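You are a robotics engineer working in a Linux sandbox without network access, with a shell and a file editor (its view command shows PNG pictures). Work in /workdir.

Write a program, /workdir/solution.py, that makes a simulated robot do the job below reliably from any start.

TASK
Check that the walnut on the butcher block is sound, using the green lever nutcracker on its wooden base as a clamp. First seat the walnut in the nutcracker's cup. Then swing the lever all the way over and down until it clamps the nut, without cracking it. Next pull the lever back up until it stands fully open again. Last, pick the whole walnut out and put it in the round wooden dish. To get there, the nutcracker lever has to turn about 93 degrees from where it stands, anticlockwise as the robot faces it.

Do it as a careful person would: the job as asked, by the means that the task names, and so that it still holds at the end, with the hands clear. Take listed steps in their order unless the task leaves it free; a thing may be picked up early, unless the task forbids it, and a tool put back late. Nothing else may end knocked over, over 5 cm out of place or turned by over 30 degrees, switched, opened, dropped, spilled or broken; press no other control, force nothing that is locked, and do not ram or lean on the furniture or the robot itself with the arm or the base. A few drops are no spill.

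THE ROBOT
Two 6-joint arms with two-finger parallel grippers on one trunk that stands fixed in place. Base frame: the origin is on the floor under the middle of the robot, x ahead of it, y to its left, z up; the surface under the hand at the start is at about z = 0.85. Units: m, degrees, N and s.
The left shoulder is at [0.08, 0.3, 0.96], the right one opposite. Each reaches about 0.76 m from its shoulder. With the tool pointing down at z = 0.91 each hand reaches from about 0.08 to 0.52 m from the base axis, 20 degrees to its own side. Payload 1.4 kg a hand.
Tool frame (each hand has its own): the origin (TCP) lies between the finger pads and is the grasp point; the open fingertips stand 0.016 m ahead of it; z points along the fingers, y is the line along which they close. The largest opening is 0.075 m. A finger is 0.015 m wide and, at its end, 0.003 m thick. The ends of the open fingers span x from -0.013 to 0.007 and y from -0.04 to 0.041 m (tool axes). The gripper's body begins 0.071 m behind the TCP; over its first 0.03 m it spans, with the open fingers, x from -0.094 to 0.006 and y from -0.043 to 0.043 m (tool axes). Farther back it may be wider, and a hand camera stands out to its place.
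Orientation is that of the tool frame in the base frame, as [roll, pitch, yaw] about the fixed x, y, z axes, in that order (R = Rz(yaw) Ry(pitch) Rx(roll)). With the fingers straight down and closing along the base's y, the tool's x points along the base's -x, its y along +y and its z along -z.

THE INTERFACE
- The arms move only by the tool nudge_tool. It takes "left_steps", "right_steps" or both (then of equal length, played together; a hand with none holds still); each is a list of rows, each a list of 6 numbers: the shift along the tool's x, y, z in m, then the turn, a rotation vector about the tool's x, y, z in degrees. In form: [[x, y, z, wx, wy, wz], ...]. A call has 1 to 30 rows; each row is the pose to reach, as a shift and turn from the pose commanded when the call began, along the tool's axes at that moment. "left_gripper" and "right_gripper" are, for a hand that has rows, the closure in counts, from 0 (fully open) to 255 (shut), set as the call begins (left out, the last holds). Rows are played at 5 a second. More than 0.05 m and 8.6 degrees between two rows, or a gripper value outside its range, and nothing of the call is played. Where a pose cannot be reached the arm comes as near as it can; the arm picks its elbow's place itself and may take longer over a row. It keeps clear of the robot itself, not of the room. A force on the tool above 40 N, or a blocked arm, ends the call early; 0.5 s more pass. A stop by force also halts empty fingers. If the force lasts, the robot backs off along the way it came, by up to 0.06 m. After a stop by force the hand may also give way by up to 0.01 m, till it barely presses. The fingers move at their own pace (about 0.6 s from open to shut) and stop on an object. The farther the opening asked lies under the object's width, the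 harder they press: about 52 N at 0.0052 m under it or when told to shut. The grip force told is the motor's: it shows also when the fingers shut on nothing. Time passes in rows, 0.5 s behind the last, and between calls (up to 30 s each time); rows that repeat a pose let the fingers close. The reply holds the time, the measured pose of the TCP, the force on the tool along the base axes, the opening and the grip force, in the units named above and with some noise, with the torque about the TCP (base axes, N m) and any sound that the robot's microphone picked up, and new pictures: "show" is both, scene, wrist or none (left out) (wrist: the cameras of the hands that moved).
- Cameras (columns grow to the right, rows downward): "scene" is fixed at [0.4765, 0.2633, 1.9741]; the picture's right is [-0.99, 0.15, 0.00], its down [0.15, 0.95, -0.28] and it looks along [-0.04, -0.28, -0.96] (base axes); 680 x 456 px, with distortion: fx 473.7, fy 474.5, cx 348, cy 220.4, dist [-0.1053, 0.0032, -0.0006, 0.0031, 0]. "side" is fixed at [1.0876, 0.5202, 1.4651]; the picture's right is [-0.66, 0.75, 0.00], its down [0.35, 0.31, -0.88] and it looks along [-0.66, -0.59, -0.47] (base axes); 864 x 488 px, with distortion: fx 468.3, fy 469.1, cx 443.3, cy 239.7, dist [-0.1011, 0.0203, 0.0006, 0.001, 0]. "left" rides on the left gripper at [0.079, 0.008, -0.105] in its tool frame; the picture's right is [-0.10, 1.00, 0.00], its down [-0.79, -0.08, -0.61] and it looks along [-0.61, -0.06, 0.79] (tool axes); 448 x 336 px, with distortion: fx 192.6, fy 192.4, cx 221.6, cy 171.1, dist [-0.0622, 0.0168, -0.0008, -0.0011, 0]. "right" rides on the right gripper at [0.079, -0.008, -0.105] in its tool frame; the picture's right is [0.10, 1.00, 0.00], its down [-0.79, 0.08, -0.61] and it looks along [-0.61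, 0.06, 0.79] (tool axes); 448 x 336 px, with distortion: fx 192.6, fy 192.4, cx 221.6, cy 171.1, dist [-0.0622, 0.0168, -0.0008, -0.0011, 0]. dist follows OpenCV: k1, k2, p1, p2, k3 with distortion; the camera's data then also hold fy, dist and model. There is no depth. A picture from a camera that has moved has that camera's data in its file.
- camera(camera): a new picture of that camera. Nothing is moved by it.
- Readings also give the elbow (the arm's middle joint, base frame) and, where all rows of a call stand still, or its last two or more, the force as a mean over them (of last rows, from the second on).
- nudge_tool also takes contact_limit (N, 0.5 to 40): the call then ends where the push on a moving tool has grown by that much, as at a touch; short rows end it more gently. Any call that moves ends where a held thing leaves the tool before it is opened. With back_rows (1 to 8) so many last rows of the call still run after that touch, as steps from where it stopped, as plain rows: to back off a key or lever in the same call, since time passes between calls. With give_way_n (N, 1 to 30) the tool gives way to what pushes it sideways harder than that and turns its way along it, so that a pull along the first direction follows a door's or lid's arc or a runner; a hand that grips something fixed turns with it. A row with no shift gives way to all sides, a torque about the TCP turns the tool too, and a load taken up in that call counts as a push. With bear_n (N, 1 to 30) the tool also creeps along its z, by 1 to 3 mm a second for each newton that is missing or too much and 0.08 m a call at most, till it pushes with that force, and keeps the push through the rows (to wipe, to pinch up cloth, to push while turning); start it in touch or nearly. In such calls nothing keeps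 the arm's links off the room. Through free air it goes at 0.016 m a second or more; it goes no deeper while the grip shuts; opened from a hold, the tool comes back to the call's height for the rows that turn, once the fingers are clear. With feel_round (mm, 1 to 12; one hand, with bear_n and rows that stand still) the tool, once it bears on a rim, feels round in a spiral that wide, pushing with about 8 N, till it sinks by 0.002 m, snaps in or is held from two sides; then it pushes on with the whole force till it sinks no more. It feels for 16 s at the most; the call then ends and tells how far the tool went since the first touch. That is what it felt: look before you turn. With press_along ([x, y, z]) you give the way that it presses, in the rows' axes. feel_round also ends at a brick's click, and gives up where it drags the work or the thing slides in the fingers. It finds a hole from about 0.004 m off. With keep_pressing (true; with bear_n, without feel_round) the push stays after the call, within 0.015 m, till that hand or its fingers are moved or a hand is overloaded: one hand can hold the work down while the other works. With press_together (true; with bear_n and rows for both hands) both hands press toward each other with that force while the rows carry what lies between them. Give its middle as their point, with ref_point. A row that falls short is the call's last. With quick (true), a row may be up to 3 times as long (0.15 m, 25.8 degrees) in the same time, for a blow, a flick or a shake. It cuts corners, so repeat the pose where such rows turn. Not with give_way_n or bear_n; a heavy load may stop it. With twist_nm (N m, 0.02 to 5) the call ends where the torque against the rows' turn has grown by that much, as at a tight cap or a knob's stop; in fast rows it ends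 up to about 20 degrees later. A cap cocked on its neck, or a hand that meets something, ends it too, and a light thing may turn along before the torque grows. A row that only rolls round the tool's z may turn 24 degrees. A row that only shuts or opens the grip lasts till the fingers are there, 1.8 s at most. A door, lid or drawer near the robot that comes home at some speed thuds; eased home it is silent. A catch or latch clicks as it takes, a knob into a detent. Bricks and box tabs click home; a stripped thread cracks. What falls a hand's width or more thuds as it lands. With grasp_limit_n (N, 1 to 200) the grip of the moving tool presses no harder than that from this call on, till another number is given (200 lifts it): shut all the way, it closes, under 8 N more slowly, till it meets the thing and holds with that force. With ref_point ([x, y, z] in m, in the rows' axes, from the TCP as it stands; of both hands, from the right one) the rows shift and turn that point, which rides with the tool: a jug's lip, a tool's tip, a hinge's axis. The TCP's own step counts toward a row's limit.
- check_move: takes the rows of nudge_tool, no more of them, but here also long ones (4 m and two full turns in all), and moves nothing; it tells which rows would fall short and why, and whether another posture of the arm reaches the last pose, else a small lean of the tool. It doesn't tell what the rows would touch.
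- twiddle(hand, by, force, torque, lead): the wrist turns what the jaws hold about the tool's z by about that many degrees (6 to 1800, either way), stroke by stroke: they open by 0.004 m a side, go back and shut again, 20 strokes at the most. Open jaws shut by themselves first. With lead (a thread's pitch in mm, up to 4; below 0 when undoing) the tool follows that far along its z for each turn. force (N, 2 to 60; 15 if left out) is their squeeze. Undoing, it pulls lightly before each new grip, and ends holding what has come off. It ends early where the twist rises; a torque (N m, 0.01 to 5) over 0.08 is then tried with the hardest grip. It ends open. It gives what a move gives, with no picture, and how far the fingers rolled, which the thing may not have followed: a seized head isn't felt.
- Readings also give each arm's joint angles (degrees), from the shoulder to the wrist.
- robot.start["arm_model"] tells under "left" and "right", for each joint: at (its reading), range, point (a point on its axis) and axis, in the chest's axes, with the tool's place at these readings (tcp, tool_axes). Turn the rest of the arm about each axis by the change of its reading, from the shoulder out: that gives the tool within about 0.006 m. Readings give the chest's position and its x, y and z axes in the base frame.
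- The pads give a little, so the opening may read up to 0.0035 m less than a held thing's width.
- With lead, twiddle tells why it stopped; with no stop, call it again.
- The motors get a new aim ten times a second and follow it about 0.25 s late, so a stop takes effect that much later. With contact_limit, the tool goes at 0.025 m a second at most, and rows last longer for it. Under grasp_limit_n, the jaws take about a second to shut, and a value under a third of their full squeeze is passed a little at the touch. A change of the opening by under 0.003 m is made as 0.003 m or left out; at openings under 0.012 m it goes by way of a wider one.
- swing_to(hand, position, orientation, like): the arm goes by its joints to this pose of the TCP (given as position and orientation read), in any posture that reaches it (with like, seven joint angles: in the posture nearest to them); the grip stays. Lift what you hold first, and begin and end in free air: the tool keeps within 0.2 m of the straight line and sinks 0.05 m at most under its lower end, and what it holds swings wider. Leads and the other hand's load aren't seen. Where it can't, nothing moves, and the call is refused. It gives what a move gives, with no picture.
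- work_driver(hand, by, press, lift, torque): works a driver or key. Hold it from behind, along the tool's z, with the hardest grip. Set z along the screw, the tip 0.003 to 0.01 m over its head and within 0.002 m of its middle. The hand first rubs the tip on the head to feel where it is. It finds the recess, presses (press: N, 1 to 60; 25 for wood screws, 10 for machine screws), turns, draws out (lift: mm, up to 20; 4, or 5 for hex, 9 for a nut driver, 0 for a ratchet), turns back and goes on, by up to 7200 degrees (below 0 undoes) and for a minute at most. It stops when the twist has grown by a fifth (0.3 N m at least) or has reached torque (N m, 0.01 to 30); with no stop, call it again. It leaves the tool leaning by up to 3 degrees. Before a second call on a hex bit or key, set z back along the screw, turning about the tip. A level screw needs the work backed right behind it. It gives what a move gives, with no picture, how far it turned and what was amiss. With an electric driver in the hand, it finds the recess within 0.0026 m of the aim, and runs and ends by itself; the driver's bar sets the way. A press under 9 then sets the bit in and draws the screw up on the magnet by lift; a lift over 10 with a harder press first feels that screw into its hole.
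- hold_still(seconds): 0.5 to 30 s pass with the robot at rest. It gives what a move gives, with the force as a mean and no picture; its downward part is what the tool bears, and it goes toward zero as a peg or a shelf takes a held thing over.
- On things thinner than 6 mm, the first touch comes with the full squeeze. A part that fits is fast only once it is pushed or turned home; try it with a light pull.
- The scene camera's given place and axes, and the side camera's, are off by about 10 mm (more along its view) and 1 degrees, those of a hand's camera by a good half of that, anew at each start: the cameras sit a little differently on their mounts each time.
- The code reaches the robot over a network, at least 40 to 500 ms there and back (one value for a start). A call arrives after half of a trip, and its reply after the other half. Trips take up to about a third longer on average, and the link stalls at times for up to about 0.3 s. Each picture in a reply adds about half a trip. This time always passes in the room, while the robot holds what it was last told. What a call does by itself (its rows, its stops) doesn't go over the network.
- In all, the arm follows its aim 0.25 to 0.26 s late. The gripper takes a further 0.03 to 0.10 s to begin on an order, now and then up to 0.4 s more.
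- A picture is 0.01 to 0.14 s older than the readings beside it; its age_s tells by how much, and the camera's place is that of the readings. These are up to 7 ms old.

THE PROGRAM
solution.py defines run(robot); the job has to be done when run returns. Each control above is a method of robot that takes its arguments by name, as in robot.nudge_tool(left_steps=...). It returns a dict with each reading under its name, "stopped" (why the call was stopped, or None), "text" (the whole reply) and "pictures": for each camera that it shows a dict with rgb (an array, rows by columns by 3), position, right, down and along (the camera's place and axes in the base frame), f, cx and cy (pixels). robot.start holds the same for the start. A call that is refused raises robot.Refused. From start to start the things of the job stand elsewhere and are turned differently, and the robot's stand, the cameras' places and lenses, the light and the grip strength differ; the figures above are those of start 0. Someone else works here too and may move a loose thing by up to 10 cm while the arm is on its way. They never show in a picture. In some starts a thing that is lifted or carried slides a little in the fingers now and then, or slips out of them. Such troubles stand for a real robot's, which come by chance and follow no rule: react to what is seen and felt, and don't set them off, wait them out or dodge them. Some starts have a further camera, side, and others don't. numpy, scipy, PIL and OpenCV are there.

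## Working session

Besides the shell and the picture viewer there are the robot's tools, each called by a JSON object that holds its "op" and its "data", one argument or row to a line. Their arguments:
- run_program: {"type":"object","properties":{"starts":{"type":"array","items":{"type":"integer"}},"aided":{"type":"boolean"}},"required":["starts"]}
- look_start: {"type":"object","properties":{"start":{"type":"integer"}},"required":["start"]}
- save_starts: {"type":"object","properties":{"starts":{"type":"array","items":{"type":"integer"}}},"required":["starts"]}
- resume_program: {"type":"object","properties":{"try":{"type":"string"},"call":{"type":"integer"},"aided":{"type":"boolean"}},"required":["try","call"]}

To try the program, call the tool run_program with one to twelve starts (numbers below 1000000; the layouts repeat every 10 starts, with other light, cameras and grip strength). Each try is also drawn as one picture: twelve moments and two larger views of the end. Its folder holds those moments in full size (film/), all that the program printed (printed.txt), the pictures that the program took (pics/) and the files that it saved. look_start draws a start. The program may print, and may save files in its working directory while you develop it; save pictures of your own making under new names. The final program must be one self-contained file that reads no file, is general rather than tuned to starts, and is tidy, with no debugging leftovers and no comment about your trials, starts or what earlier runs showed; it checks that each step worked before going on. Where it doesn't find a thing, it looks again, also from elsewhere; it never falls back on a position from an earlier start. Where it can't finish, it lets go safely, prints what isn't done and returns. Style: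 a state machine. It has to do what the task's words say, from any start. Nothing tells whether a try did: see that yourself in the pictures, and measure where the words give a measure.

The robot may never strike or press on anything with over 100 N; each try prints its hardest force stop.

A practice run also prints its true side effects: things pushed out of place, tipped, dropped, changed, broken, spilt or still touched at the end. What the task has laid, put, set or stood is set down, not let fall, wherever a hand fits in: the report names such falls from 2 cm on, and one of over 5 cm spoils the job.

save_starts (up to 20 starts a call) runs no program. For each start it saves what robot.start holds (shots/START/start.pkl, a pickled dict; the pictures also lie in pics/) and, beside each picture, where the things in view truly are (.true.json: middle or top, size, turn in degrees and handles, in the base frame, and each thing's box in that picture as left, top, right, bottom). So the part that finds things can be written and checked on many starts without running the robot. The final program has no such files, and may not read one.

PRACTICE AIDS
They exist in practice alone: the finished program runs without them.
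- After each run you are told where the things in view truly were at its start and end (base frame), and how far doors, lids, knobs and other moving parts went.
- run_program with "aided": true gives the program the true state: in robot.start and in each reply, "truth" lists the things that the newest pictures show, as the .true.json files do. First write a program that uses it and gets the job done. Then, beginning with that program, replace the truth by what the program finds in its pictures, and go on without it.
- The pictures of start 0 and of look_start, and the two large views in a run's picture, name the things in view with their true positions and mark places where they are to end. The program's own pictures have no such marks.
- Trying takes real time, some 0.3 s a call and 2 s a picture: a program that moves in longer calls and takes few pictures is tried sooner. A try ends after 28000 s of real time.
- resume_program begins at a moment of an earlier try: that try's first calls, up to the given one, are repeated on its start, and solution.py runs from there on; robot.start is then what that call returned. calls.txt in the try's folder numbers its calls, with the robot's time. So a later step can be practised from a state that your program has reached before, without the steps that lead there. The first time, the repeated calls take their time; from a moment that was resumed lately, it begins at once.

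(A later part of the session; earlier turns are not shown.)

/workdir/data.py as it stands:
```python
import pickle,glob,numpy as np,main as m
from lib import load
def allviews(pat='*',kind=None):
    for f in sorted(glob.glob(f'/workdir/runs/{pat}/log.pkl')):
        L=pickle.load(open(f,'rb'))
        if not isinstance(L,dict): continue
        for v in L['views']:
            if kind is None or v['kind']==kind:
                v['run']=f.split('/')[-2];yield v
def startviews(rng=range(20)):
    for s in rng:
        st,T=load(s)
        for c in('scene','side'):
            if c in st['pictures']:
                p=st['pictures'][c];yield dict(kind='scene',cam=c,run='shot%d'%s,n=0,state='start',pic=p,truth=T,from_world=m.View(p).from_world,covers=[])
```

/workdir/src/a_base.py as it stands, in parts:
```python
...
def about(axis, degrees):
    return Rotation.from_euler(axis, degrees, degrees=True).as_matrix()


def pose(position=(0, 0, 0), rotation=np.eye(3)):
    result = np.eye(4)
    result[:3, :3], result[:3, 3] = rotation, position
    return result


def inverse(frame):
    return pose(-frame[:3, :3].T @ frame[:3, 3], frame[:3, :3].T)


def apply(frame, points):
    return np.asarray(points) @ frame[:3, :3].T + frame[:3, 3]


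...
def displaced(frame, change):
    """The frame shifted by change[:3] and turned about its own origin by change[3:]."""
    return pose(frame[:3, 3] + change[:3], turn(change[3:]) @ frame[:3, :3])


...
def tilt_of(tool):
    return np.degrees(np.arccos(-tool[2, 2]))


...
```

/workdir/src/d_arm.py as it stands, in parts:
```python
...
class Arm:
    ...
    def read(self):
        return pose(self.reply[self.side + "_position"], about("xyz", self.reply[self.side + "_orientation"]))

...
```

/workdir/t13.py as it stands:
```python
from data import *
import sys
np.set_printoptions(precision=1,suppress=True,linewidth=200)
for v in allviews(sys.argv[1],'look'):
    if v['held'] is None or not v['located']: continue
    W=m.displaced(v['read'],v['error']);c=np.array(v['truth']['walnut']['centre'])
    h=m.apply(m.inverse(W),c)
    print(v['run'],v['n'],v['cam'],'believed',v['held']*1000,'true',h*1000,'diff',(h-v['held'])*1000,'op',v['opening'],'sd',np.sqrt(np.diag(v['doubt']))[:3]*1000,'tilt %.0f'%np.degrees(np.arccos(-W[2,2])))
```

```bash
cd /workdir; python3 t28.py '010*'; python3 t13.py '010*' | cut -c1-170; grep -v settle runs/010_start41/trace.txt | cut -c1-150
```

```text
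start40 pick tilt 46 hd  -4 op 34 nut t  0>  4 | place tilt 45 hd -75 F  -2  [-5. -4. 45.] y  92 t  5 -> [-5. -5. 37.] y  92 t  0
start41 pick tilt 44 hd -15 op 28 nut t  0>  4 | place tilt 53 hd -60 F  -0  [ 1.  1. 40.] y  31 t  9 -> [-2.  0. 37.] y  30 t  0
start42 pick tilt 46 hd  -8 op 35 nut t  0>  1 | place tilt 46 hd -74 F   1  [ 2.  0. 44.] y  99 t  0 -> [ 1.  0. 37.] y  99 t  0
start45 pick tilt 48 hd -18 op 29 nut t  0>  0 | place tilt 49 hd -69 F   1  [-2.  0. 43.] y  26 t  0 -> [-2.  0. 37.] y  26 t  0
010_start40 24 left believed [-4.2  0.   7.1] true [ 8.6 12.1 -3.7] diff [ 12.8  12.1 -10.9] op 0.0344 sd [1.5 1.8 1. ] tilt 43
010_start40 26 left believed [-4.2  0.   7.1] true [ 7.9 11.5 -4.1] diff [ 12.1  11.5 -11.2] op 0.0344 sd [0.9 1.3 0.8] tilt 44
010_start40 82 left believed [ 0.8 -0.  11.4] true [ 4.4 22.6  4.1] diff [ 3.6 22.6 -7.3] op 0.0347 sd [0.9 1.6 0.9] tilt 24
010_start40 84 left believed [ 0.8 -0.  11.4] true [ 5.5 23.5  5.3] diff [ 4.7 23.5 -6.1] op 0.0347 sd [0.7 1.1 0.8] tilt 23
010_start40 109 right believed [-3.7 -0.   8.4] true [-7.2 27.6 11.9] diff [-3.5 27.6  3.4] op 0.0302 sd [0.7 0.8 0.9] tilt 21
010_start40 111 right believed [-3.7 -0.   8.4] true [-7.  27.7 11.1] diff [-3.3 27.7  2.7] op 0.0302 sd [0.6 0.7 0.7] tilt 21
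010_start41 22 left believed [-0.7  0.   8. ] true [-7.  20.4 18.1] diff [-6.3 20.4 10.1] op 0.0283 sd [1.2 1.5 1. ] tilt 55
010_start41 24 left believed [-0.7  0.   8. ] true [-6.1 20.  18.3] diff [-5.5 20.  10.3] op 0.0283 sd [0.9 1.2 0.8] tilt 56
010_start41 84 left believed [-0.4  0.  10.2] true [-16.7  14.1  25.7] diff [-16.3  14.1  15.6] op 0.0283 sd [1.  1.5 0.8] tilt 40
010_start41 86 left believed [-0.4  0.  10.2] true [-16.7  14.   25.7] diff [-16.3  14.   15.6] op 0.0283 sd [0.8 1.3 0.8] tilt 40
010_start41 111 right believed [-0.   0.  10.3] true [-21.8   0.5  17.2] diff [-21.8   0.5   6.9] op 0.0333 sd [0.8 0.9 0.9] tilt 26
010_start41 114 right believed [-0.   0.  10.3] true [-20.5   0.7  18.4] diff [-20.5   0.7   8.1] op 0.0333 sd [0.7 0.7 0.8] tilt 29
010_start42 22 left believed [-2.5  0.   7.8] true [-0.4 13.1  4.8] diff [ 2.1 13.1 -3. ] op 0.0353 sd [0.9 2.  0.8] tilt 42
010_start42 24 left believed [-2.5  0.   7.8] true [ 1.  12.9  5.8] diff [ 3.5 12.9 -2.1] op 0.0353 sd [0.7 1.3 0.7] tilt 44
010_start42 81 left believed [ 0.4  0.  10.9] true [-6.4  9.6 13. ] diff [-6.8  9.6  2.1] op 0.0334 sd [0.8 1.4 0.8] tilt 24
010_start42 83 left believed [ 0.4  0.  10.9] true [-6.5  9.7 13.2] diff [-6.9  9.7  2.3] op 0.0334 sd [0.7 1.  0.7] tilt 23
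010_start42 104 right believed [-0.7  0.   9.9] true [-12.8   4.4  16.6] diff [-12.2   4.4   6.7] op 0.0295 sd [0.9 0.9 0.8] tilt 20
010_start42 106 right believed [-0.7  0.   9.9] true [-12.    4.4  16.2] diff [-11.3   4.4   6.2] op 0.0295 sd [0.6 0.7 0.7] tilt 20
010_start45 21 left believed [-2.6  0.   7.6] true [10.4 -7.1 -4.3] diff [ 12.9  -7.1 -11.9] op 0.0288 sd [1.3 2.3 1.2] tilt 48
010_start45 23 left believed [-2.6  0.   7.6] true [ 9.9 -7.  -4.8] diff [ 12.4  -7.  -12.4] op 0.0288 sd [0.9 1.7 0.9] tilt 48
010_start45 81 left believed [ 0.3  0.  11. ] true [20.2  6.3 -1.7] diff [ 19.9   6.3 -12.7] op 0.0297 sd [1.  1.8 1. ] tilt 28
010_start45 83 left believed [ 0.3  0.  11. ] true [20.   6.2 -2.1] diff [ 19.7   6.2 -13.1] op 0.0297 sd [0.8 1.1 0.8] tilt 27
010_start45 107 right believed [-0.8 -0.   9. ] true [10.8 16.1  5.8] diff [11.6 16.1 -3.3] op 0.0333 sd [0.7 0.8 0.8] tilt 19
010_start45 109 right believed [-0.8 -0.   9. ] true [10.8 15.7  5.8] diff [11.6 15.7 -3.2] op 0.0333 sd [0.6 0.7 0.7] tilt 20
prepare call 0 t=0.0 nut None true [0.526, 0.168, 0.865] lever 95.0
survey call 6 t=7.3 nut None true [0.526, 0.168, 0.865] lever 95.0
   cracker 7 scene [-23.    0.5   0.8]
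   nut 7 scene 0.86 [0.4991 0.1664 0.8645] [ 0.2 -1.9 -0.5]
decide call 7 t=7.3 nut [0.4991 0.1664 0.8645] true [0.526, 0.168, 0.865] lever 95.0
pick call 7 t=7.3 nut [0.4991 0.1664 0.8645] true [0.526, 0.168, 0.865] lever 95.0
   look 9 left fit 264 0.91 err [-30.3  -9.6  10.4  -3.2  -0.9   0.1] sd [2.  3.1 2.3 0.4 0.7 0.7]
   lever seen 94.87190004531577
   look 12 left fit 105 0.70 err [-26.2   2.3   4.6  -3.1  -2.6   0.4] sd [2.3 6.1 4.1 0.7 1.3 0.6]
   nut 12 left 0.93 [0.5013 0.1722 0.8645] [ 2.4  3.9 -0.5]
   sight err [-26.4  -2.    3.5  -3.   -3.1   0.6] nut [0.5003 0.1683 0.8645] [ 1.4 -0.  -0.5]
   look 14 left fit 154 0.70 err [-29.8  -1.6  10.5  -2.6  -3.2  -0. ] sd [2.5 2.8 2.  0.4 0.5 0.4]
   nut 14 left 0.88 [0.5    0.1682 0.8645] [ 1.1 -0.2 -0.5]
   sight err [-29.8  -1.5  10.5  -2.6  -3.2  -0. ] nut [0.5002 0.1682 0.8645] [ 1.2 -0.1 -0.5]
place call 20 t=33.4 nut None true [0.524, 0.167, 0.895] lever 95.0
   look 22 left fit 146 0.68 err [-28.7  -2.6  10.5  -2.   -1.6   0.9] sd [1.2 1.5 1.  0.6 0.5 0.7]
   look 24 left fit 122 0.59 err [-28.5  -1.9  10.1  -2.   -1.7   1.2] sd [0.9 1.2 0.8 0.5 0.5 0.6]
   look 33 left fit 105 0.60 err [-29.3  -2.    9.5  -2.   -1.7   1.4] sd [0.8 1.1 0.8 0.5 0.5 0.6]
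   nut 33 left 0.85 [ 0.5191 -0.1388  0.8865] [ 2.  -7.3 -0.5]
survey call 33 t=50.3 nut [ 0.5191 -0.1388  0.8865] true [0.54, -0.132, 0.887] lever 95.0
   cracker 35 scene [-22.9   0.5   0.9]
   nut 35 scene 0.85 [ 0.5168 -0.1307  0.8865] [-0.4  0.8 -0.5]
decide call 35 t=55.1 nut [ 0.5168 -0.1307  0.8865] true [0.54, -0.132, 0.887] lever 95.0
take_handle call 35 t=55.1 nut [ 0.5168 -0.1307  0.8865] true [0.54, -0.132, 0.887] lever 95.0
   look 37 right fit 192 0.73 err [-19.1  -8.1 -21.2  -0.9   3.7   0.7] sd [3.4 2.3 3.6 0.3 1.  0.9]
   lever seen 94.98777362790355
   cracker 40 scene [-22.7   0.5   0.9]
clamp call 42 t=72.8 nut [ 0.5168 -0.1307  0.8865] true [0.54, -0.132, 0.887] lever 93.5
   lean cmd -12.0 is 1.1 [-3.6, -4.8, 8.3] 0.021 [52.6, 63.9, 0.0, 79.9, -71.5, 146.0, -95.8]
reopen call 55 t=93.7 nut [ 0.5168 -0.1307  0.8865] true [0.542, -0.13, 0.886] lever 1.7
   lean cmd 101.0 is 97.1 [3.8, 5.0, 2.8] 0.0232 [11.2, -4.3, 0.0, 119.7, -29.7, 97.4, 15.1]
survey call 65 t=112.7 nut [ 0.5168 -0.1307  0.8865] true [0.544, -0.131, 0.887] lever 95.0
   cracker 67 scene [-22.5   0.8   0.6]
   nut 67 scene 0.87 [ 0.5213 -0.1297  0.8865] [-0.1  0.6 -0.5]
decide call 67 t=116.0 nut [ 0.5213 -0.1297  0.8865] true [0.544, -0.131, 0.887] lever 95.0
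pick call 67 t=116.0 nut [ 0.5213 -0.1297  0.8865] true [0.544, -0.131, 0.887] lever 95.0
   look 69 left fit 252 0.87 err [-29.8  -9.3   9.5  -3.   -1.1   0.7] sd [1.8 2.6 2.  0.4 0.7 0.7]
   lever seen 94.86747559472863
   look 72 left fit 172 0.80 err [-29.8  -5.5  10.4  -2.4  -2.    0.9] sd [1.3 1.6 1.1 0.6 0.5 0.9]
   nut 72 left 0.87 [ 0.5251 -0.1365  0.8865] [ 3.5 -6.3 -0.5]
   sight err [-29.7  -5.3  10.1  -2.4  -2.    0.8] nut [ 0.522  -0.1315  0.8865] [ 0.5 -1.3 -0.5]
   look 75 left fit 105 0.61 err [-29.4  -4.2   9.3  -2.4  -2.1   0.8] sd [0.9 1.3 0.8 0.5 0.5 0.7]
   nut 75 left 0.88 [ 0.5211 -0.1311  0.8865] [-0.4 -0.9 -0.5]
   sight err [-29.4  -4.1   9.3  -2.4  -2.1   0.8] nut [ 0.5214 -0.1316  0.8865] [-0.1 -1.4 -0.5]
place call 81 t=141.1 nut None true [0.544, -0.131, 0.92] lever 95.0
   look 84 left fit 289 0.84 err [-30.   -6.1   7.9  -2.5  -2.    1.1] sd [1.  1.5 0.8 0.4 0.4 0.5]
   look 86 left fit 254 0.79 err [-29.5  -5.7   8.   -2.6  -1.9   1. ] sd [0.8 1.3 0.8 0.3 0.4 0.4]
   look 93 left fit 254 0.81 err [-29.2  -4.2   8.2  -2.7  -1.9   1.1] sd [0.8 1.1 0.7 0.3 0.4 0.4]
   nut 93 left 0.99 [ 0.5136 -0.0252  0.8812] [ 0.3 -2.9  0.2]
survey call 93 t=155.6 nut [ 0.5136 -0.0252  0.8812] true [0.537, -0.023, 0.881] lever 95.0
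   cracker 95 scene [-22.2   0.7   0.7]
   nut 95 scene 0.82 [ 0.5129 -0.0226  0.8812] [-0.6 -0.2  0.2]
decide call 95 t=159.9 nut [ 0.5129 -0.0226  0.8812] true [0.537, -0.023, 0.881] lever 95.0
pick call 95 t=159.9 nut [ 0.5129 -0.0226  0.8812] true [0.537, -0.023, 0.881] lever 95.0
   look 97 right fit 248 0.83 err [-16.8  -8.2 -20.4  -1.1   4.3   1.5] sd [2.4 1.6 2.7 0.3 0.9 0.7]
   lever seen 94.89850168573187
   look 100 right fit 182 0.70 err [-22.4 -15.1 -13.6  -1.1   4.3   1.3] sd [1.1 0.8 0.8 0.3 0.6 0.5]
   nut 100 right 0.97 [ 0.5137 -0.0223  0.8812] [0.3 0.1 0.2]
   sight err [-22.5 -15.1 -13.7  -1.1   4.3   1.3] nut [ 0.5135 -0.0224  0.8812] [ 0.1 -0.   0.2]
   look 102 right fit 187 0.80 err [-23.3 -15.7 -14.   -1.2   4.1   1.4] sd [0.9 0.7 0.8 0.3 0.5 0.4]
   nut 102 right 0.98 [ 0.5135 -0.0228  0.8812] [ 0.1 -0.4  0.2]
   sight err [-23.3 -15.7 -13.9  -1.2   4.1   1.4] nut [ 0.5136 -0.0227  0.8812] [ 0.1 -0.3  0.2]
place call 108 t=182.6 nut None true [0.535, -0.023, 0.913] lever 95.0
   look 111 right fit 137 0.84 err [-28.4  -0.2 -15.    2.2   6.6   1.9] sd [0.8 0.9 0.9 0.6 0.5 1.5]
   look 114 right fit 123 0.69 err [-25.5   1.8 -14.5   2.1   6.4   1.5] sd [0.7 0.7 0.8 0.4 0.4 1.2]
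   look 120 right fit 126 0.68 err [-25.7   1.8 -13.6   2.    6.2   1.5] sd [0.7 0.7 0.8 0.4 0.4 1. ]
   nut 120 right 0.98 [ 0.5905 -0.3494  0.869 ] [-9.1  0.  -1. ]
survey call 120 t=207.6 nut [ 0.5905 -0.3494  0.869 ] true [0.619, -0.351, 0.87] lever 95.0
   cracker 122 scene [-22.3   0.8   0.8]
   nut 122 scene 0.87 [ 0.5957 -0.3502  0.869 ] [-4.  -0.9 -1. ]
decide call 122 t=210.9 nut [ 0.5957 -0.3502  0.869 ] true [0.619, -0.351, 0.87] lever 95.0
finish call 122 t=210.9 nut [ 0.5957 -0.3502  0.869 ] true [0.619, -0.351, 0.87] lever 95.0
```

View /workdir/runs/010_start41/film.png

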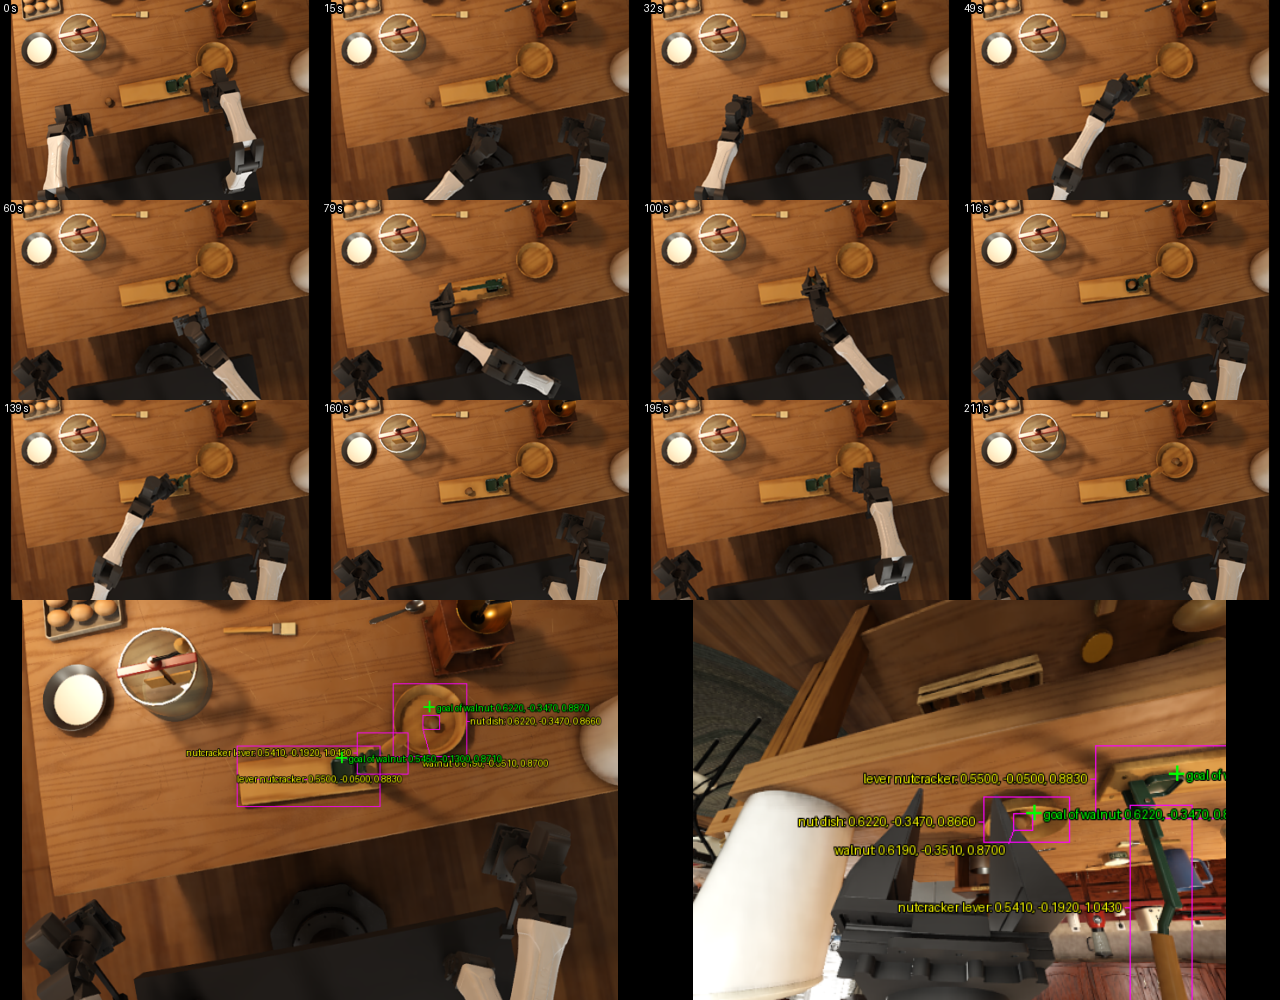

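```bash
cd /workdir; cat > t13.py <<'E'
from data import *
import sys
np.set_printoptions(precision=1,suppress=True,linewidth=200)
last=None
for v in allviews(sys.argv[1],'look'):
    if v['held'] is None or not v['located'] or v.get('at_dish'): continue
    key=(v['run'],tuple(v['held']))
    if key!=last: last=key;continue
    T=v['truth'];C=m.pose(T['nutcracker cup']['top'][:2]+[.85],m.about('z',T['nutcracker cup']['yaw']))
    W=m.displaced(v['read'],v['error']);c=m.apply(v['cracker']@m.inverse(C),T['walnut']['centre'])
    h=m.apply(m.inverse(W),c)
    print(v['run'],v['n'],v['cam'],'believed',v['held']*1000,'true',h*1000,'diff',(h-v['held'])*1000,'op',v['opening'],'tilt %.0f'%m.tilt_of(W))
E
python3 t13.py '010*'; cat > summ.py <<'E'
import glob,sys,re,numpy as np
for f in sorted(glob.glob(f'runs/{sys.argv[1]}/trace.txt')):
    t=open(f).read().split('\n');o=[]
    fits=[float(l.split()[5]) for l in t if l.startswith('   look')];nuts=[(l.split()[2],float(l.split()[3])) for l in t if l.startswith('   nut')]
    print(f.split('/')[1],'picks',sum(l.startswith('pick') for l in t),'minfit',sorted(fits)[:3],'nut',min([s for c,s in nuts if c=='scene'],default=0),min([s for c,s in nuts if c!='scene'],default=0),'lever',[l.split()[2][:4] for l in t if 'lever seen' in l],[l.split()[2]+'/'+l.split()[4] for l in t if 'lean' in l])
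    for l in t:
        if any(k in l for k in('SETBACK','STOPPED','NONE','text')): print('     ',l[:200])
E
python3 summ.py '010*'
```

```text
010_start40 26 left believed [-4.2  0.   7.1] true [-7.7  1.6 10.8] diff [-3.5  1.6  3.7] op 0.0344 tilt 44
010_start40 84 left believed [ 0.8 -0.  11.4] true [ 0.1 -0.2  7.7] diff [-0.7 -0.2 -3.7] op 0.0347 tilt 23
010_start41 24 left believed [-0.7  0.   8. ] true [1.1 0.7 7.8] diff [ 1.7  0.7 -0.2] op 0.0283 tilt 56
010_start41 86 left believed [-0.4  0.  10.2] true [-1.2  1.4 12.9] diff [-0.8  1.4  2.7] op 0.0283 tilt 40
010_start42 24 left believed [-2.5  0.   7.8] true [-1.   0.7  7.4] diff [ 1.4  0.7 -0.4] op 0.0353 tilt 44
010_start42 83 left believed [ 0.4  0.  10.9] true [ 1.6 -1.6  9.7] diff [ 1.2 -1.6 -1.2] op 0.0334 tilt 23
010_start45 23 left believed [-2.6  0.   7.6] true [-3.2  0.3  9.6] diff [-0.6  0.3  2. ] op 0.0288 tilt 48
010_start45 83 left believed [ 0.3  0.  11. ] true [ 2.5 -0.2  6.9] diff [ 2.2 -0.2 -4.1] op 0.0297 tilt 27
010_start40 picks 3 minfit [0.59, 0.62, 0.67] nut 0.71 0.82 lever ['94.8', '94.8', '94.9', '95.0'] ['-12.0/1.2', '99.0/95.8']
010_start41 picks 3 minfit [0.59, 0.6, 0.61] nut 0.82 0.85 lever ['94.8', '94.9', '94.8', '94.8'] ['-12.0/1.1', '101.0/97.1']
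010_start42 picks 3 minfit [0.63, 0.7, 0.71] nut 0.69 0.81 lever ['95.0', '95.0', '94.9', '95.0'] ['-12.0/2.6', '101.0/97.1']
010_start45 picks 3 minfit [0.56, 0.59, 0.63] nut 0.77 0.87 lever ['94.9', '95.0', '94.9', '95.0'] ['-12.0/2.2', '101.0/96.2']
```

{"op": "run_program", "data": {
  "starts": [43,44,46,47,48,49,1050,2061,3072,4083,5094,6105],
  "aided": true
}}

```text
start 43: the program ran to its end; ended at 203 s after 125 calls; force stops 0; side effects: none; picture: runs/011_start43/film.png
truly, at the start (base frame, m): walnut middle [0.51, 0.278, 0.865], turned 48.0 degrees; nutcracker cup top [0.54, -0.08, 0.871], turned 90.0 degrees; nutcracker lever middle [0.54, -0.143, 1.043], turned to 95.0 degrees (shut -9.0, open 95.0); nut dish middle [0.585, -0.313, 0.866], turned 39.0 degrees; lever nutcracker middle [0.54, 0.0, 0.883], turned 90.0 degrees; tin cup middle [0.797, -0.42, 0.892], turned -180.0 degrees
truly, at the end (base frame, m): walnut middle [0.586, -0.301, 0.87], turned -17.0 degrees; nutcracker cup top [0.541, -0.081, 0.871], turned 90.0 degrees; nutcracker lever middle [0.541, -0.144, 1.043], turned to 95.0 degrees (shut -9.0, open 95.0); nut dish middle [0.585, -0.313, 0.866], turned 39.0 degrees; flour crock middle [0.49, -0.747, 0.995], turned 180.0 degrees; crock lid middle [0.49, -0.747, 1.174], turned 180.0 degrees
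truly, parts that move: nutcracker lever turns from -9 (shut) to 95 (open) degrees: 95 at the start, 2 to 95 on the way, 95 at the end; churn crank turns from 0 (shut) to 360 (open) degrees: -0 at the start, -0 to -0 on the way, -0 at the end; coffee mill crank turns from 0 (shut) to 360 (open) degrees: 0 at the start, 0 to 0 on the way, 0 at the end
place: the walnut did not stay where it was set down
Done: the walnut was clamped, the lever stands open and the walnut lies in the dish.

start 44: the program ran to its end; ended at 210 s after 126 calls; force stops 0; side effects: none; picture: runs/011_start44/film.png
truly, at the start (base frame, m): walnut middle [0.403, 0.234, 0.865], turned 33.0 degrees; nutcracker cup top [0.54, -0.03, 0.871], turned 90.0 degrees; nutcracker lever middle [0.54, -0.093, 1.043], turned to 95.0 degrees (shut -9.0, open 95.0); nut dish middle [0.619, -0.215, 0.866], turned 176.0 degrees; lever nutcracker middle [0.54, 0.05, 0.883], turned 90.0 degrees; tin cup middle [0.797, -0.37, 0.892], turned -180.0 degrees; flour crock middle [0.49, -0.697, 0.995], turned 180.0 degrees; butter churn middle [0.82, 0.32, 0.938], turned -90.0 degrees; churn crank middle [0.82, 0.297, 0.971], turned to -0.0 degrees (shut 0.0, open 360.0)
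truly, at the end (base frame, m): walnut middle [0.618, -0.205, 0.87], turned -10.0 degrees; nutcracker cup top [0.539, -0.031, 0.871], turned 91.0 degrees; nutcracker lever middle [0.54, -0.094, 1.043], turned to 95.0 degrees (shut -9.0, open 95.0); nut dish middle [0.619, -0.215, 0.866], turned 176.0 degrees; flour crock middle [0.49, -0.697, 0.995], turned 180.0 degrees; crock lid middle [0.49, -0.697, 1.174], turned 180.0 degrees
truly, parts that move: nutcracker lever turns from -9 (shut) to 95 (open) degrees: 95 at the start, 1.8 to 95 on the way, 95 at the end; churn crank turns from 0 (shut) to 360 (open) degrees: -0 at the start, -0 to -0 on the way, -0 at the end; coffee mill crank turns from 0 (shut) to 360 (open) degrees: 0 at the start, 0 to 0 on the way, 0 at the end
Done: the walnut was clamped, the lever stands open and the walnut lies in the dish.

start 46: the program ran to its end; ended at 200 s after 125 calls; force stops 0; side effects: none; picture: runs/011_start46/film.png
truly, at the start (base frame, m): walnut middle [0.455, 0.208, 0.865], turned 104.0 degrees; nutcracker cup top [0.54, -0.03, 0.871], turned 90.0 degrees; nutcracker lever middle [0.54, -0.093, 1.043], turned to 95.0 degrees (shut -9.0, open 95.0); nut dish middle [0.551, -0.242, 0.866], turned 138.0 degrees; lever nutcracker middle [0.54, 0.05, 0.883], turned 90.0 degrees; tin cup middle [0.797, -0.37, 0.892], turned -180.0 degrees; flour crock middle [0.49, -0.697, 0.995], turned 180.0 degrees; butter churn middle [0.82, 0.32, 0.938], turned -90.0 degrees; churn crank middle [0.82, 0.297, 0.971], turned to -0.0 degrees (shut 0.0, open 360.0)
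truly, at the end (base frame, m): walnut middle [0.527, -0.235, 0.869], turned 77.0 degrees; nutcracker cup top [0.54, -0.03, 0.871], turned 90.0 degrees; nutcracker lever middle [0.54, -0.093, 1.043], turned to 95.0 degrees (shut -9.0, open 95.0); nut dish middle [0.551, -0.242, 0.866], turned 138.0 degrees; flour crock middle [0.49, -0.697, 0.995], turned 180.0 degrees; crock lid middle [0.49, -0.697, 1.174], turned 180.0 degrees
truly, parts that move: nutcracker lever turns from -9 (shut) to 95 (open) degrees: 95 at the start, 1.8 to 95 on the way, 95 at the end; churn crank turns from 0 (shut) to 360 (open) degrees: -0 at the start, -0 to -0 on the way, -0 at the end; coffee mill crank turns from 0 (shut) to 360 (open) degrees: 0 at the start, 0 to 0 on the way, 0 at the end
Done: the walnut was clamped, the lever stands open and the walnut lies in the dish.

start 47: the program ran to its end; ended at 211 s after 121 calls; force stops 0; side effects: none; picture: runs/011_start47/film.png
truly, at the start (base frame, m): walnut middle [0.395, 0.267, 0.865], turned 8.0 degrees; nutcracker cup top [0.54, -0.03, 0.871], turned 90.0 degrees; nutcracker lever middle [0.54, -0.093, 1.043], turned to 95.0 degrees (shut -9.0, open 95.0); nut dish middle [0.474, -0.263, 0.866], turned 130.0 degrees; lever nutcracker middle [0.54, 0.05, 0.883], turned 90.0 degrees; flour crock middle [0.49, -0.697, 0.995], turned 180.0 degrees
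truly, at the end (base frame, m): walnut middle [0.469, -0.264, 0.87], turned -58.0 degrees; nutcracker cup top [0.541, -0.03, 0.871], turned 89.0 degrees; nutcracker lever middle [0.54, -0.093, 1.043], turned to 95.0 degrees (shut -9.0, open 95.0); nut dish middle [0.474, -0.263, 0.866], turned 130.0 degrees; flour crock middle [0.49, -0.697, 0.995], turned 180.0 degrees; crock lid middle [0.49, -0.697, 1.174], turned 180.0 degrees
truly, parts that move: nutcracker lever turns from -9 (shut) to 95 (open) degrees: 95 at the start, 1.6 to 95 on the way, 95 at the end; churn crank turns from 0 (shut) to 360 (open) degrees: -0 at the start, -0 to -0 on the way, -0 at the end; coffee mill crank turns from 0 (shut) to 360 (open) degrees: 0 at the start, 0 to 0 on the way, 0 at the end
pick: the walnut or its goal is out of reach
Done: the walnut was clamped, the lever stands open and the walnut lies in the dish.

start 48: the program ran to its end; ended at 195 s after 122 calls; force stops 0; side effects: none; picture: runs/011_start48/film.png
truly, at the start (base frame, m): walnut middle [0.59, 0.255, 0.865], turned 129.0 degrees; nutcracker cup top [0.54, -0.03, 0.871], turned 90.0 degrees; nutcracker lever middle [0.54, -0.093, 1.043], turned to 95.0 degrees (shut -9.0, open 95.0); nut dish middle [0.58, -0.304, 0.866], turned -75.0 degrees; lever nutcracker middle [0.54, 0.05, 0.883], turned 90.0 degrees; flour crock middle [0.49, -0.697, 0.995], turned 180.0 degrees; butter churn middle [0.82, 0.32, 0.938], turned -90.0 degrees; churn crank middle [0.82, 0.297, 0.971], turned to -0.0 degrees (shut 0.0, open 360.0)
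truly, at the end (base frame, m): walnut middle [0.557, -0.305, 0.869], turned 67.0 degrees; nutcracker cup top [0.539, -0.031, 0.871], turned 91.0 degrees; nutcracker lever middle [0.539, -0.094, 1.043], turned to 95.0 degrees (shut -9.0, open 95.0); nut dish middle [0.577, -0.306, 0.866], turned -75.0 degrees; flour crock middle [0.49, -0.697, 0.995], turned 180.0 degrees; crock lid middle [0.49, -0.697, 1.174], turned 180.0 degrees; lever nutcracker middle [0.537, 0.049, 0.883], turned 91.0 degrees
truly, parts that move: nutcracker lever turns from -9 (shut) to 95 (open) degrees: 95 at the start, 1.9 to 95 on the way, 95 at the end; churn crank turns from 0 (shut) to 360 (open) degrees: -0 at the start, -0 to -0 on the way, -0 at the end; coffee mill crank turns from 0 (shut) to 360 (open) degrees: 0 at the start, 0 to 0 on the way, 0 at the end
Done: the walnut was clamped, the lever stands open and the walnut lies in the dish.

start 49: the program ran to its end; ended at 193 s after 122 calls; force stops 0; side effects: none; picture: runs/011_start49/film.png
truly, at the start (base frame, m): walnut middle [0.568, 0.274, 0.865], turned 177.0 degrees; nutcracker cup top [0.54, -0.03, 0.871], turned 90.0 degrees; nutcracker lever middle [0.54, -0.093, 1.043], turned to 95.0 degrees (shut -9.0, open 95.0); nut dish middle [0.477, -0.249, 0.866], turned 26.0 degrees; lever nutcracker middle [0.54, 0.05, 0.883], turned 90.0 degrees; butter churn middle [0.82, 0.32, 0.938], turned -90.0 degrees; churn crank middle [0.82, 0.297, 0.971], turned to -0.0 degrees (shut 0.0, open 360.0); flour crock middle [0.49, -0.697, 0.995], turned 180.0 degrees
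truly, at the end (base frame, m): walnut middle [0.47, -0.257, 0.87], turned 95.0 degrees; nutcracker cup top [0.54, -0.03, 0.871], turned 90.0 degrees; nutcracker lever middle [0.54, -0.093, 1.043], turned to 95.0 degrees (shut -9.0, open 95.0); nut dish middle [0.477, -0.249, 0.866], turned 26.0 degrees; flour crock middle [0.49, -0.697, 0.995], turned 180.0 degrees; crock lid middle [0.49, -0.697, 1.174], turned 180.0 degrees
truly, parts that move: nutcracker lever turns from -9 (shut) to 95 (open) degrees: 95 at the start, 1.7 to 95 on the way, 95 at the end; churn crank turns from 0 (shut) to 360 (open) degrees: -0 at the start, -0 to -0 on the way, -0 at the end; coffee mill crank turns from 0 (shut) to 360 (open) degrees: 0 at the start, 0 to 0 on the way, 0 at the end
Done: the walnut was clamped, the lever stands open and the walnut lies in the dish.

start 1050: the program ran to its end; ended at 248 s after 120 calls; force stops 0; side effects: none; picture: runs/011_start1050/film.png
truly, at the start (base frame, m): walnut middle [0.589, 0.304, 0.865], turned 76.0 degrees; nutcracker cup top [0.54, -0.03, 0.871], turned 90.0 degrees; nutcracker lever middle [0.54, -0.093, 1.043], turned to 95.0 degrees (shut -9.0, open 95.0); nut dish middle [0.55, -0.328, 0.866], turned 160.0 degrees; lever nutcracker middle [0.54, 0.05, 0.883], turned 90.0 degrees; flour crock middle [0.49, -0.697, 0.995], turned 180.0 degrees; butter churn middle [0.82, 0.32, 0.938], turned -90.0 degrees; churn crank middle [0.82, 0.297, 0.971], turned to -0.0 degrees (shut 0.0, open 360.0)
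truly, at the end (base frame, m): walnut middle [0.543, -0.327, 0.87], turned 14.0 degrees; nutcracker cup top [0.539, -0.03, 0.871], turned 90.0 degrees; nutcracker lever middle [0.54, -0.093, 1.043], turned to 95.0 degrees (shut -9.0, open 95.0); nut dish middle [0.55, -0.328, 0.866], turned 160.0 degrees; flour crock middle [0.49, -0.697, 0.995], turned 180.0 degrees; crock lid middle [0.49, -0.697, 1.174], turned 180.0 degrees
truly, parts that move: nutcracker lever turns from -9 (shut) to 95 (open) degrees: 95 at the start, 2 to 95 on the way, 95 at the end; churn crank turns from 0 (shut) to 360 (open) degrees: -0 at the start, -0 to -0 on the way, -0 at the end; coffee mill crank turns from 0 (shut) to 360 (open) degrees: 0 at the start, 0 to 0 on the way, 0 at the end
Done: the walnut was clamped, the lever stands open and the walnut lies in the dish.

start 2061: the program ran to its end; ended at 240 s after 125 calls; force stops 0; side effects: none; picture: runs/011_start2061/film.png
truly, at the start (base frame, m): walnut middle [0.526, 0.168, 0.865], turned -16.0 degrees; nutcracker cup top [0.54, -0.13, 0.871], turned 90.0 degrees; nutcracker lever middle [0.54, -0.193, 1.043], turned to 95.0 degrees (shut -9.0, open 95.0); nut dish middle [0.622, -0.347, 0.866], turned 114.0 degrees; lever nutcracker middle [0.54, -0.05, 0.883], turned 90.0 degrees; tin cup middle [0.797, -0.47, 0.892], turned -180.0 degrees; butter churn middle [0.82, 0.22, 0.938], turned -90.0 degrees; churn crank middle [0.82, 0.197, 0.971], turned to -0.0 degrees (shut 0.0, open 360.0)
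truly, at the end (base frame, m): walnut middle [0.621, -0.344, 0.871], turned -67.0 degrees; nutcracker cup top [0.542, -0.128, 0.871], turned 88.0 degrees; nutcracker lever middle [0.541, -0.191, 1.043], turned to 95.0 degrees (shut -9.0, open 95.0); nut dish middle [0.622, -0.347, 0.866], turned 114.0 degrees
truly, parts that move: nutcracker lever turns from -9 (shut) to 95 (open) degrees: 95 at the start, 1.7 to 95 on the way, 95 at the end; churn crank turns from 0 (shut) to 360 (open) degrees: -0 at the start, -0 to -0 on the way, -0 at the end; coffee mill crank turns from 0 (shut) to 360 (open) degrees: 0 at the start, 0 to 0 on the way, 0 at the end
Done: the walnut was clamped, the lever stands open and the walnut lies in the dish.

start 3072: the program ran to its end; ended at 196 s after 119 calls; force stops 0; side effects: none; picture: runs/011_start3072/film.png
truly, at the start (base frame, m): walnut middle [0.403, 0.256, 0.865], turned -103.0 degrees; nutcracker cup top [0.54, -0.03, 0.871], turned 90.0 degrees; nutcracker lever middle [0.54, -0.093, 1.043], turned to 95.0 degrees (shut -9.0, open 95.0); nut dish middle [0.488, -0.32, 0.866], turned 155.0 degrees; lever nutcracker middle [0.54, 0.05, 0.883], turned 90.0 degrees; flour crock middle [0.49, -0.697, 0.995], turned 180.0 degrees
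truly, at the end (base frame, m): walnut middle [0.483, -0.332, 0.87], turned -161.0 degrees; nutcracker cup top [0.542, -0.03, 0.871], turned 89.0 degrees; nutcracker lever middle [0.54, -0.092, 1.043], turned to 95.0 degrees (shut -9.0, open 95.0); nut dish middle [0.488, -0.32, 0.866], turned 155.0 degrees; flour crock middle [0.49, -0.697, 0.995], turned 180.0 degrees; crock lid middle [0.49, -0.697, 1.174], turned 180.0 degrees
truly, parts that move: nutcracker lever turns from -9 (shut) to 95 (open) degrees: 95 at the start, 1.7 to 95 on the way, 95 at the end; churn crank turns from 0 (shut) to 360 (open) degrees: -0 at the start, -0 to -0 on the way, -0 at the end; coffee mill crank turns from 0 (shut) to 360 (open) degrees: 0 at the start, 0 to 0 on the way, 0 at the end
Done: the walnut was clamped, the lever stands open and the walnut lies in the dish.

start 4083: the program ran to its end; ended at 215 s after 116 calls; force stops 0; side effects: none; picture: runs/011_start4083/film.png
truly, at the start (base frame, m): walnut middle [0.51, 0.278, 0.865], turned 48.0 degrees; nutcracker cup top [0.54, -0.08, 0.871], turned 90.0 degrees; nutcracker lever middle [0.54, -0.143, 1.043], turned to 95.0 degrees (shut -9.0, open 95.0); nut dish middle [0.585, -0.313, 0.866], turned 39.0 degrees; lever nutcracker middle [0.54, 0.0, 0.883], turned 90.0 degrees
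truly, at the end (base frame, m): walnut middle [0.58, -0.313, 0.87], turned -19.0 degrees; nutcracker cup top [0.54, -0.08, 0.871], turned 90.0 degrees; nutcracker lever middle [0.54, -0.143, 1.043], turned to 95.0 degrees (shut -9.0, open 95.0); nut dish middle [0.585, -0.313, 0.866], turned 39.0 degrees; flour crock middle [0.49, -0.747, 0.995], turned 180.0 degrees; crock lid middle [0.49, -0.747, 1.174], turned 180.0 degrees
truly, parts that move: nutcracker lever turns from -9 (shut) to 95 (open) degrees: 95 at the start, 1.9 to 95 on the way, 95 at the end; churn crank turns from 0 (shut) to 360 (open) degrees: -0 at the start, -0 to -0 on the way, -0 at the end; coffee mill crank turns from 0 (shut) to 360 (open) degrees: 0 at the start, 0 to 0 on the way, 0 at the end
Done: the walnut was clamped, the lever stands open and the walnut lies in the dish.

start 5094: the program ran to its end; ended at 195 s after 121 calls; force stops 0; side effects: none; picture: runs/011_start5094/film.png
truly, at the start (base frame, m): walnut middle [0.403, 0.234, 0.865], turned 33.0 degrees; nutcracker cup top [0.54, -0.03, 0.871], turned 90.0 degrees; nutcracker lever middle [0.54, -0.093, 1.043], turned to 95.0 degrees (shut -9.0, open 95.0); nut dish middle [0.619, -0.215, 0.866], turned 176.0 degrees; lever nutcracker middle [0.54, 0.05, 0.883], turned 90.0 degrees; tin cup middle [0.797, -0.37, 0.892], turned -180.0 degrees; flour crock middle [0.49, -0.697, 0.995], turned 180.0 degrees; butter churn middle [0.82, 0.32, 0.938], turned -90.0 degrees; churn crank middle [0.82, 0.297, 0.971], turned to -0.0 degrees (shut 0.0, open 360.0)
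truly, at the end (base frame, m): walnut middle [0.616, -0.215, 0.87], turned -23.0 degrees; nutcracker cup top [0.54, -0.03, 0.871], turned 90.0 degrees; nutcracker lever middle [0.54, -0.093, 1.043], turned to 95.0 degrees (shut -9.0, open 95.0); nut dish middle [0.619, -0.215, 0.866], turned 176.0 degrees; flour crock middle [0.49, -0.697, 0.995], turned 180.0 degrees; crock lid middle [0.49, -0.697, 1.174], turned 180.0 degrees
truly, parts that move: nutcracker lever turns from -9 (shut) to 95 (open) degrees: 95 at the start, 1.8 to 95 on the way, 95 at the end; churn crank turns from 0 (shut) to 360 (open) degrees: -0 at the start, -0 to -0 on the way, -0 at the end; coffee mill crank turns from 0 (shut) to 360 (open) degrees: 0 at the start, 0 to 0 on the way, 0 at the end
Done: the walnut was clamped, the lever stands open and the walnut lies in the dish.

start 6105: the program ran to its end; ended at 243 s after 123 calls; force stops 0; side effects: none; picture: runs/011_start6105/film.png
truly, at the start (base frame, m): walnut middle [0.394, 0.204, 0.865], turned -13.0 degrees; nutcracker cup top [0.54, -0.08, 0.871], turned 90.0 degrees; nutcracker lever middle [0.54, -0.143, 1.043], turned to 95.0 degrees (shut -9.0, open 95.0); nut dish middle [0.533, -0.305, 0.866], turned 48.0 degrees; lever nutcracker middle [0.54, 0.0, 0.883], turned 90.0 degrees; tin cup middle [0.797, -0.42, 0.892], turned -180.0 degrees; butter churn middle [0.82, 0.27, 0.938], turned -90.0 degrees; churn crank middle [0.82, 0.247, 0.971], turned to -0.0 degrees (shut 0.0, open 360.0)
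truly, at the end (base frame, m): walnut middle [0.51, -0.314, 0.869], turned -72.0 degrees; nutcracker cup top [0.54, -0.08, 0.871], turned 90.0 degrees; nutcracker lever middle [0.54, -0.143, 1.043], turned to 95.0 degrees (shut -9.0, open 95.0); nut dish middle [0.533, -0.305, 0.866], turned 48.0 degrees; flour crock middle [0.49, -0.747, 0.995], turned 180.0 degrees
truly, parts that move: nutcracker lever turns from -9 (shut) to 95 (open) degrees: 95 at the start, 1.9 to 95 on the way, 95 at the end; churn crank turns from 0 (shut) to 360 (open) degrees: -0 at the start, -0 to -0 on the way, -0 at the end; coffee mill crank turns from 0 (shut) to 360 (open) degrees: 0 at the start, 0 to 0 on the way, 0 at the end
Done: the walnut was clamped, the lever stands open and the walnut lies in the dish.
```

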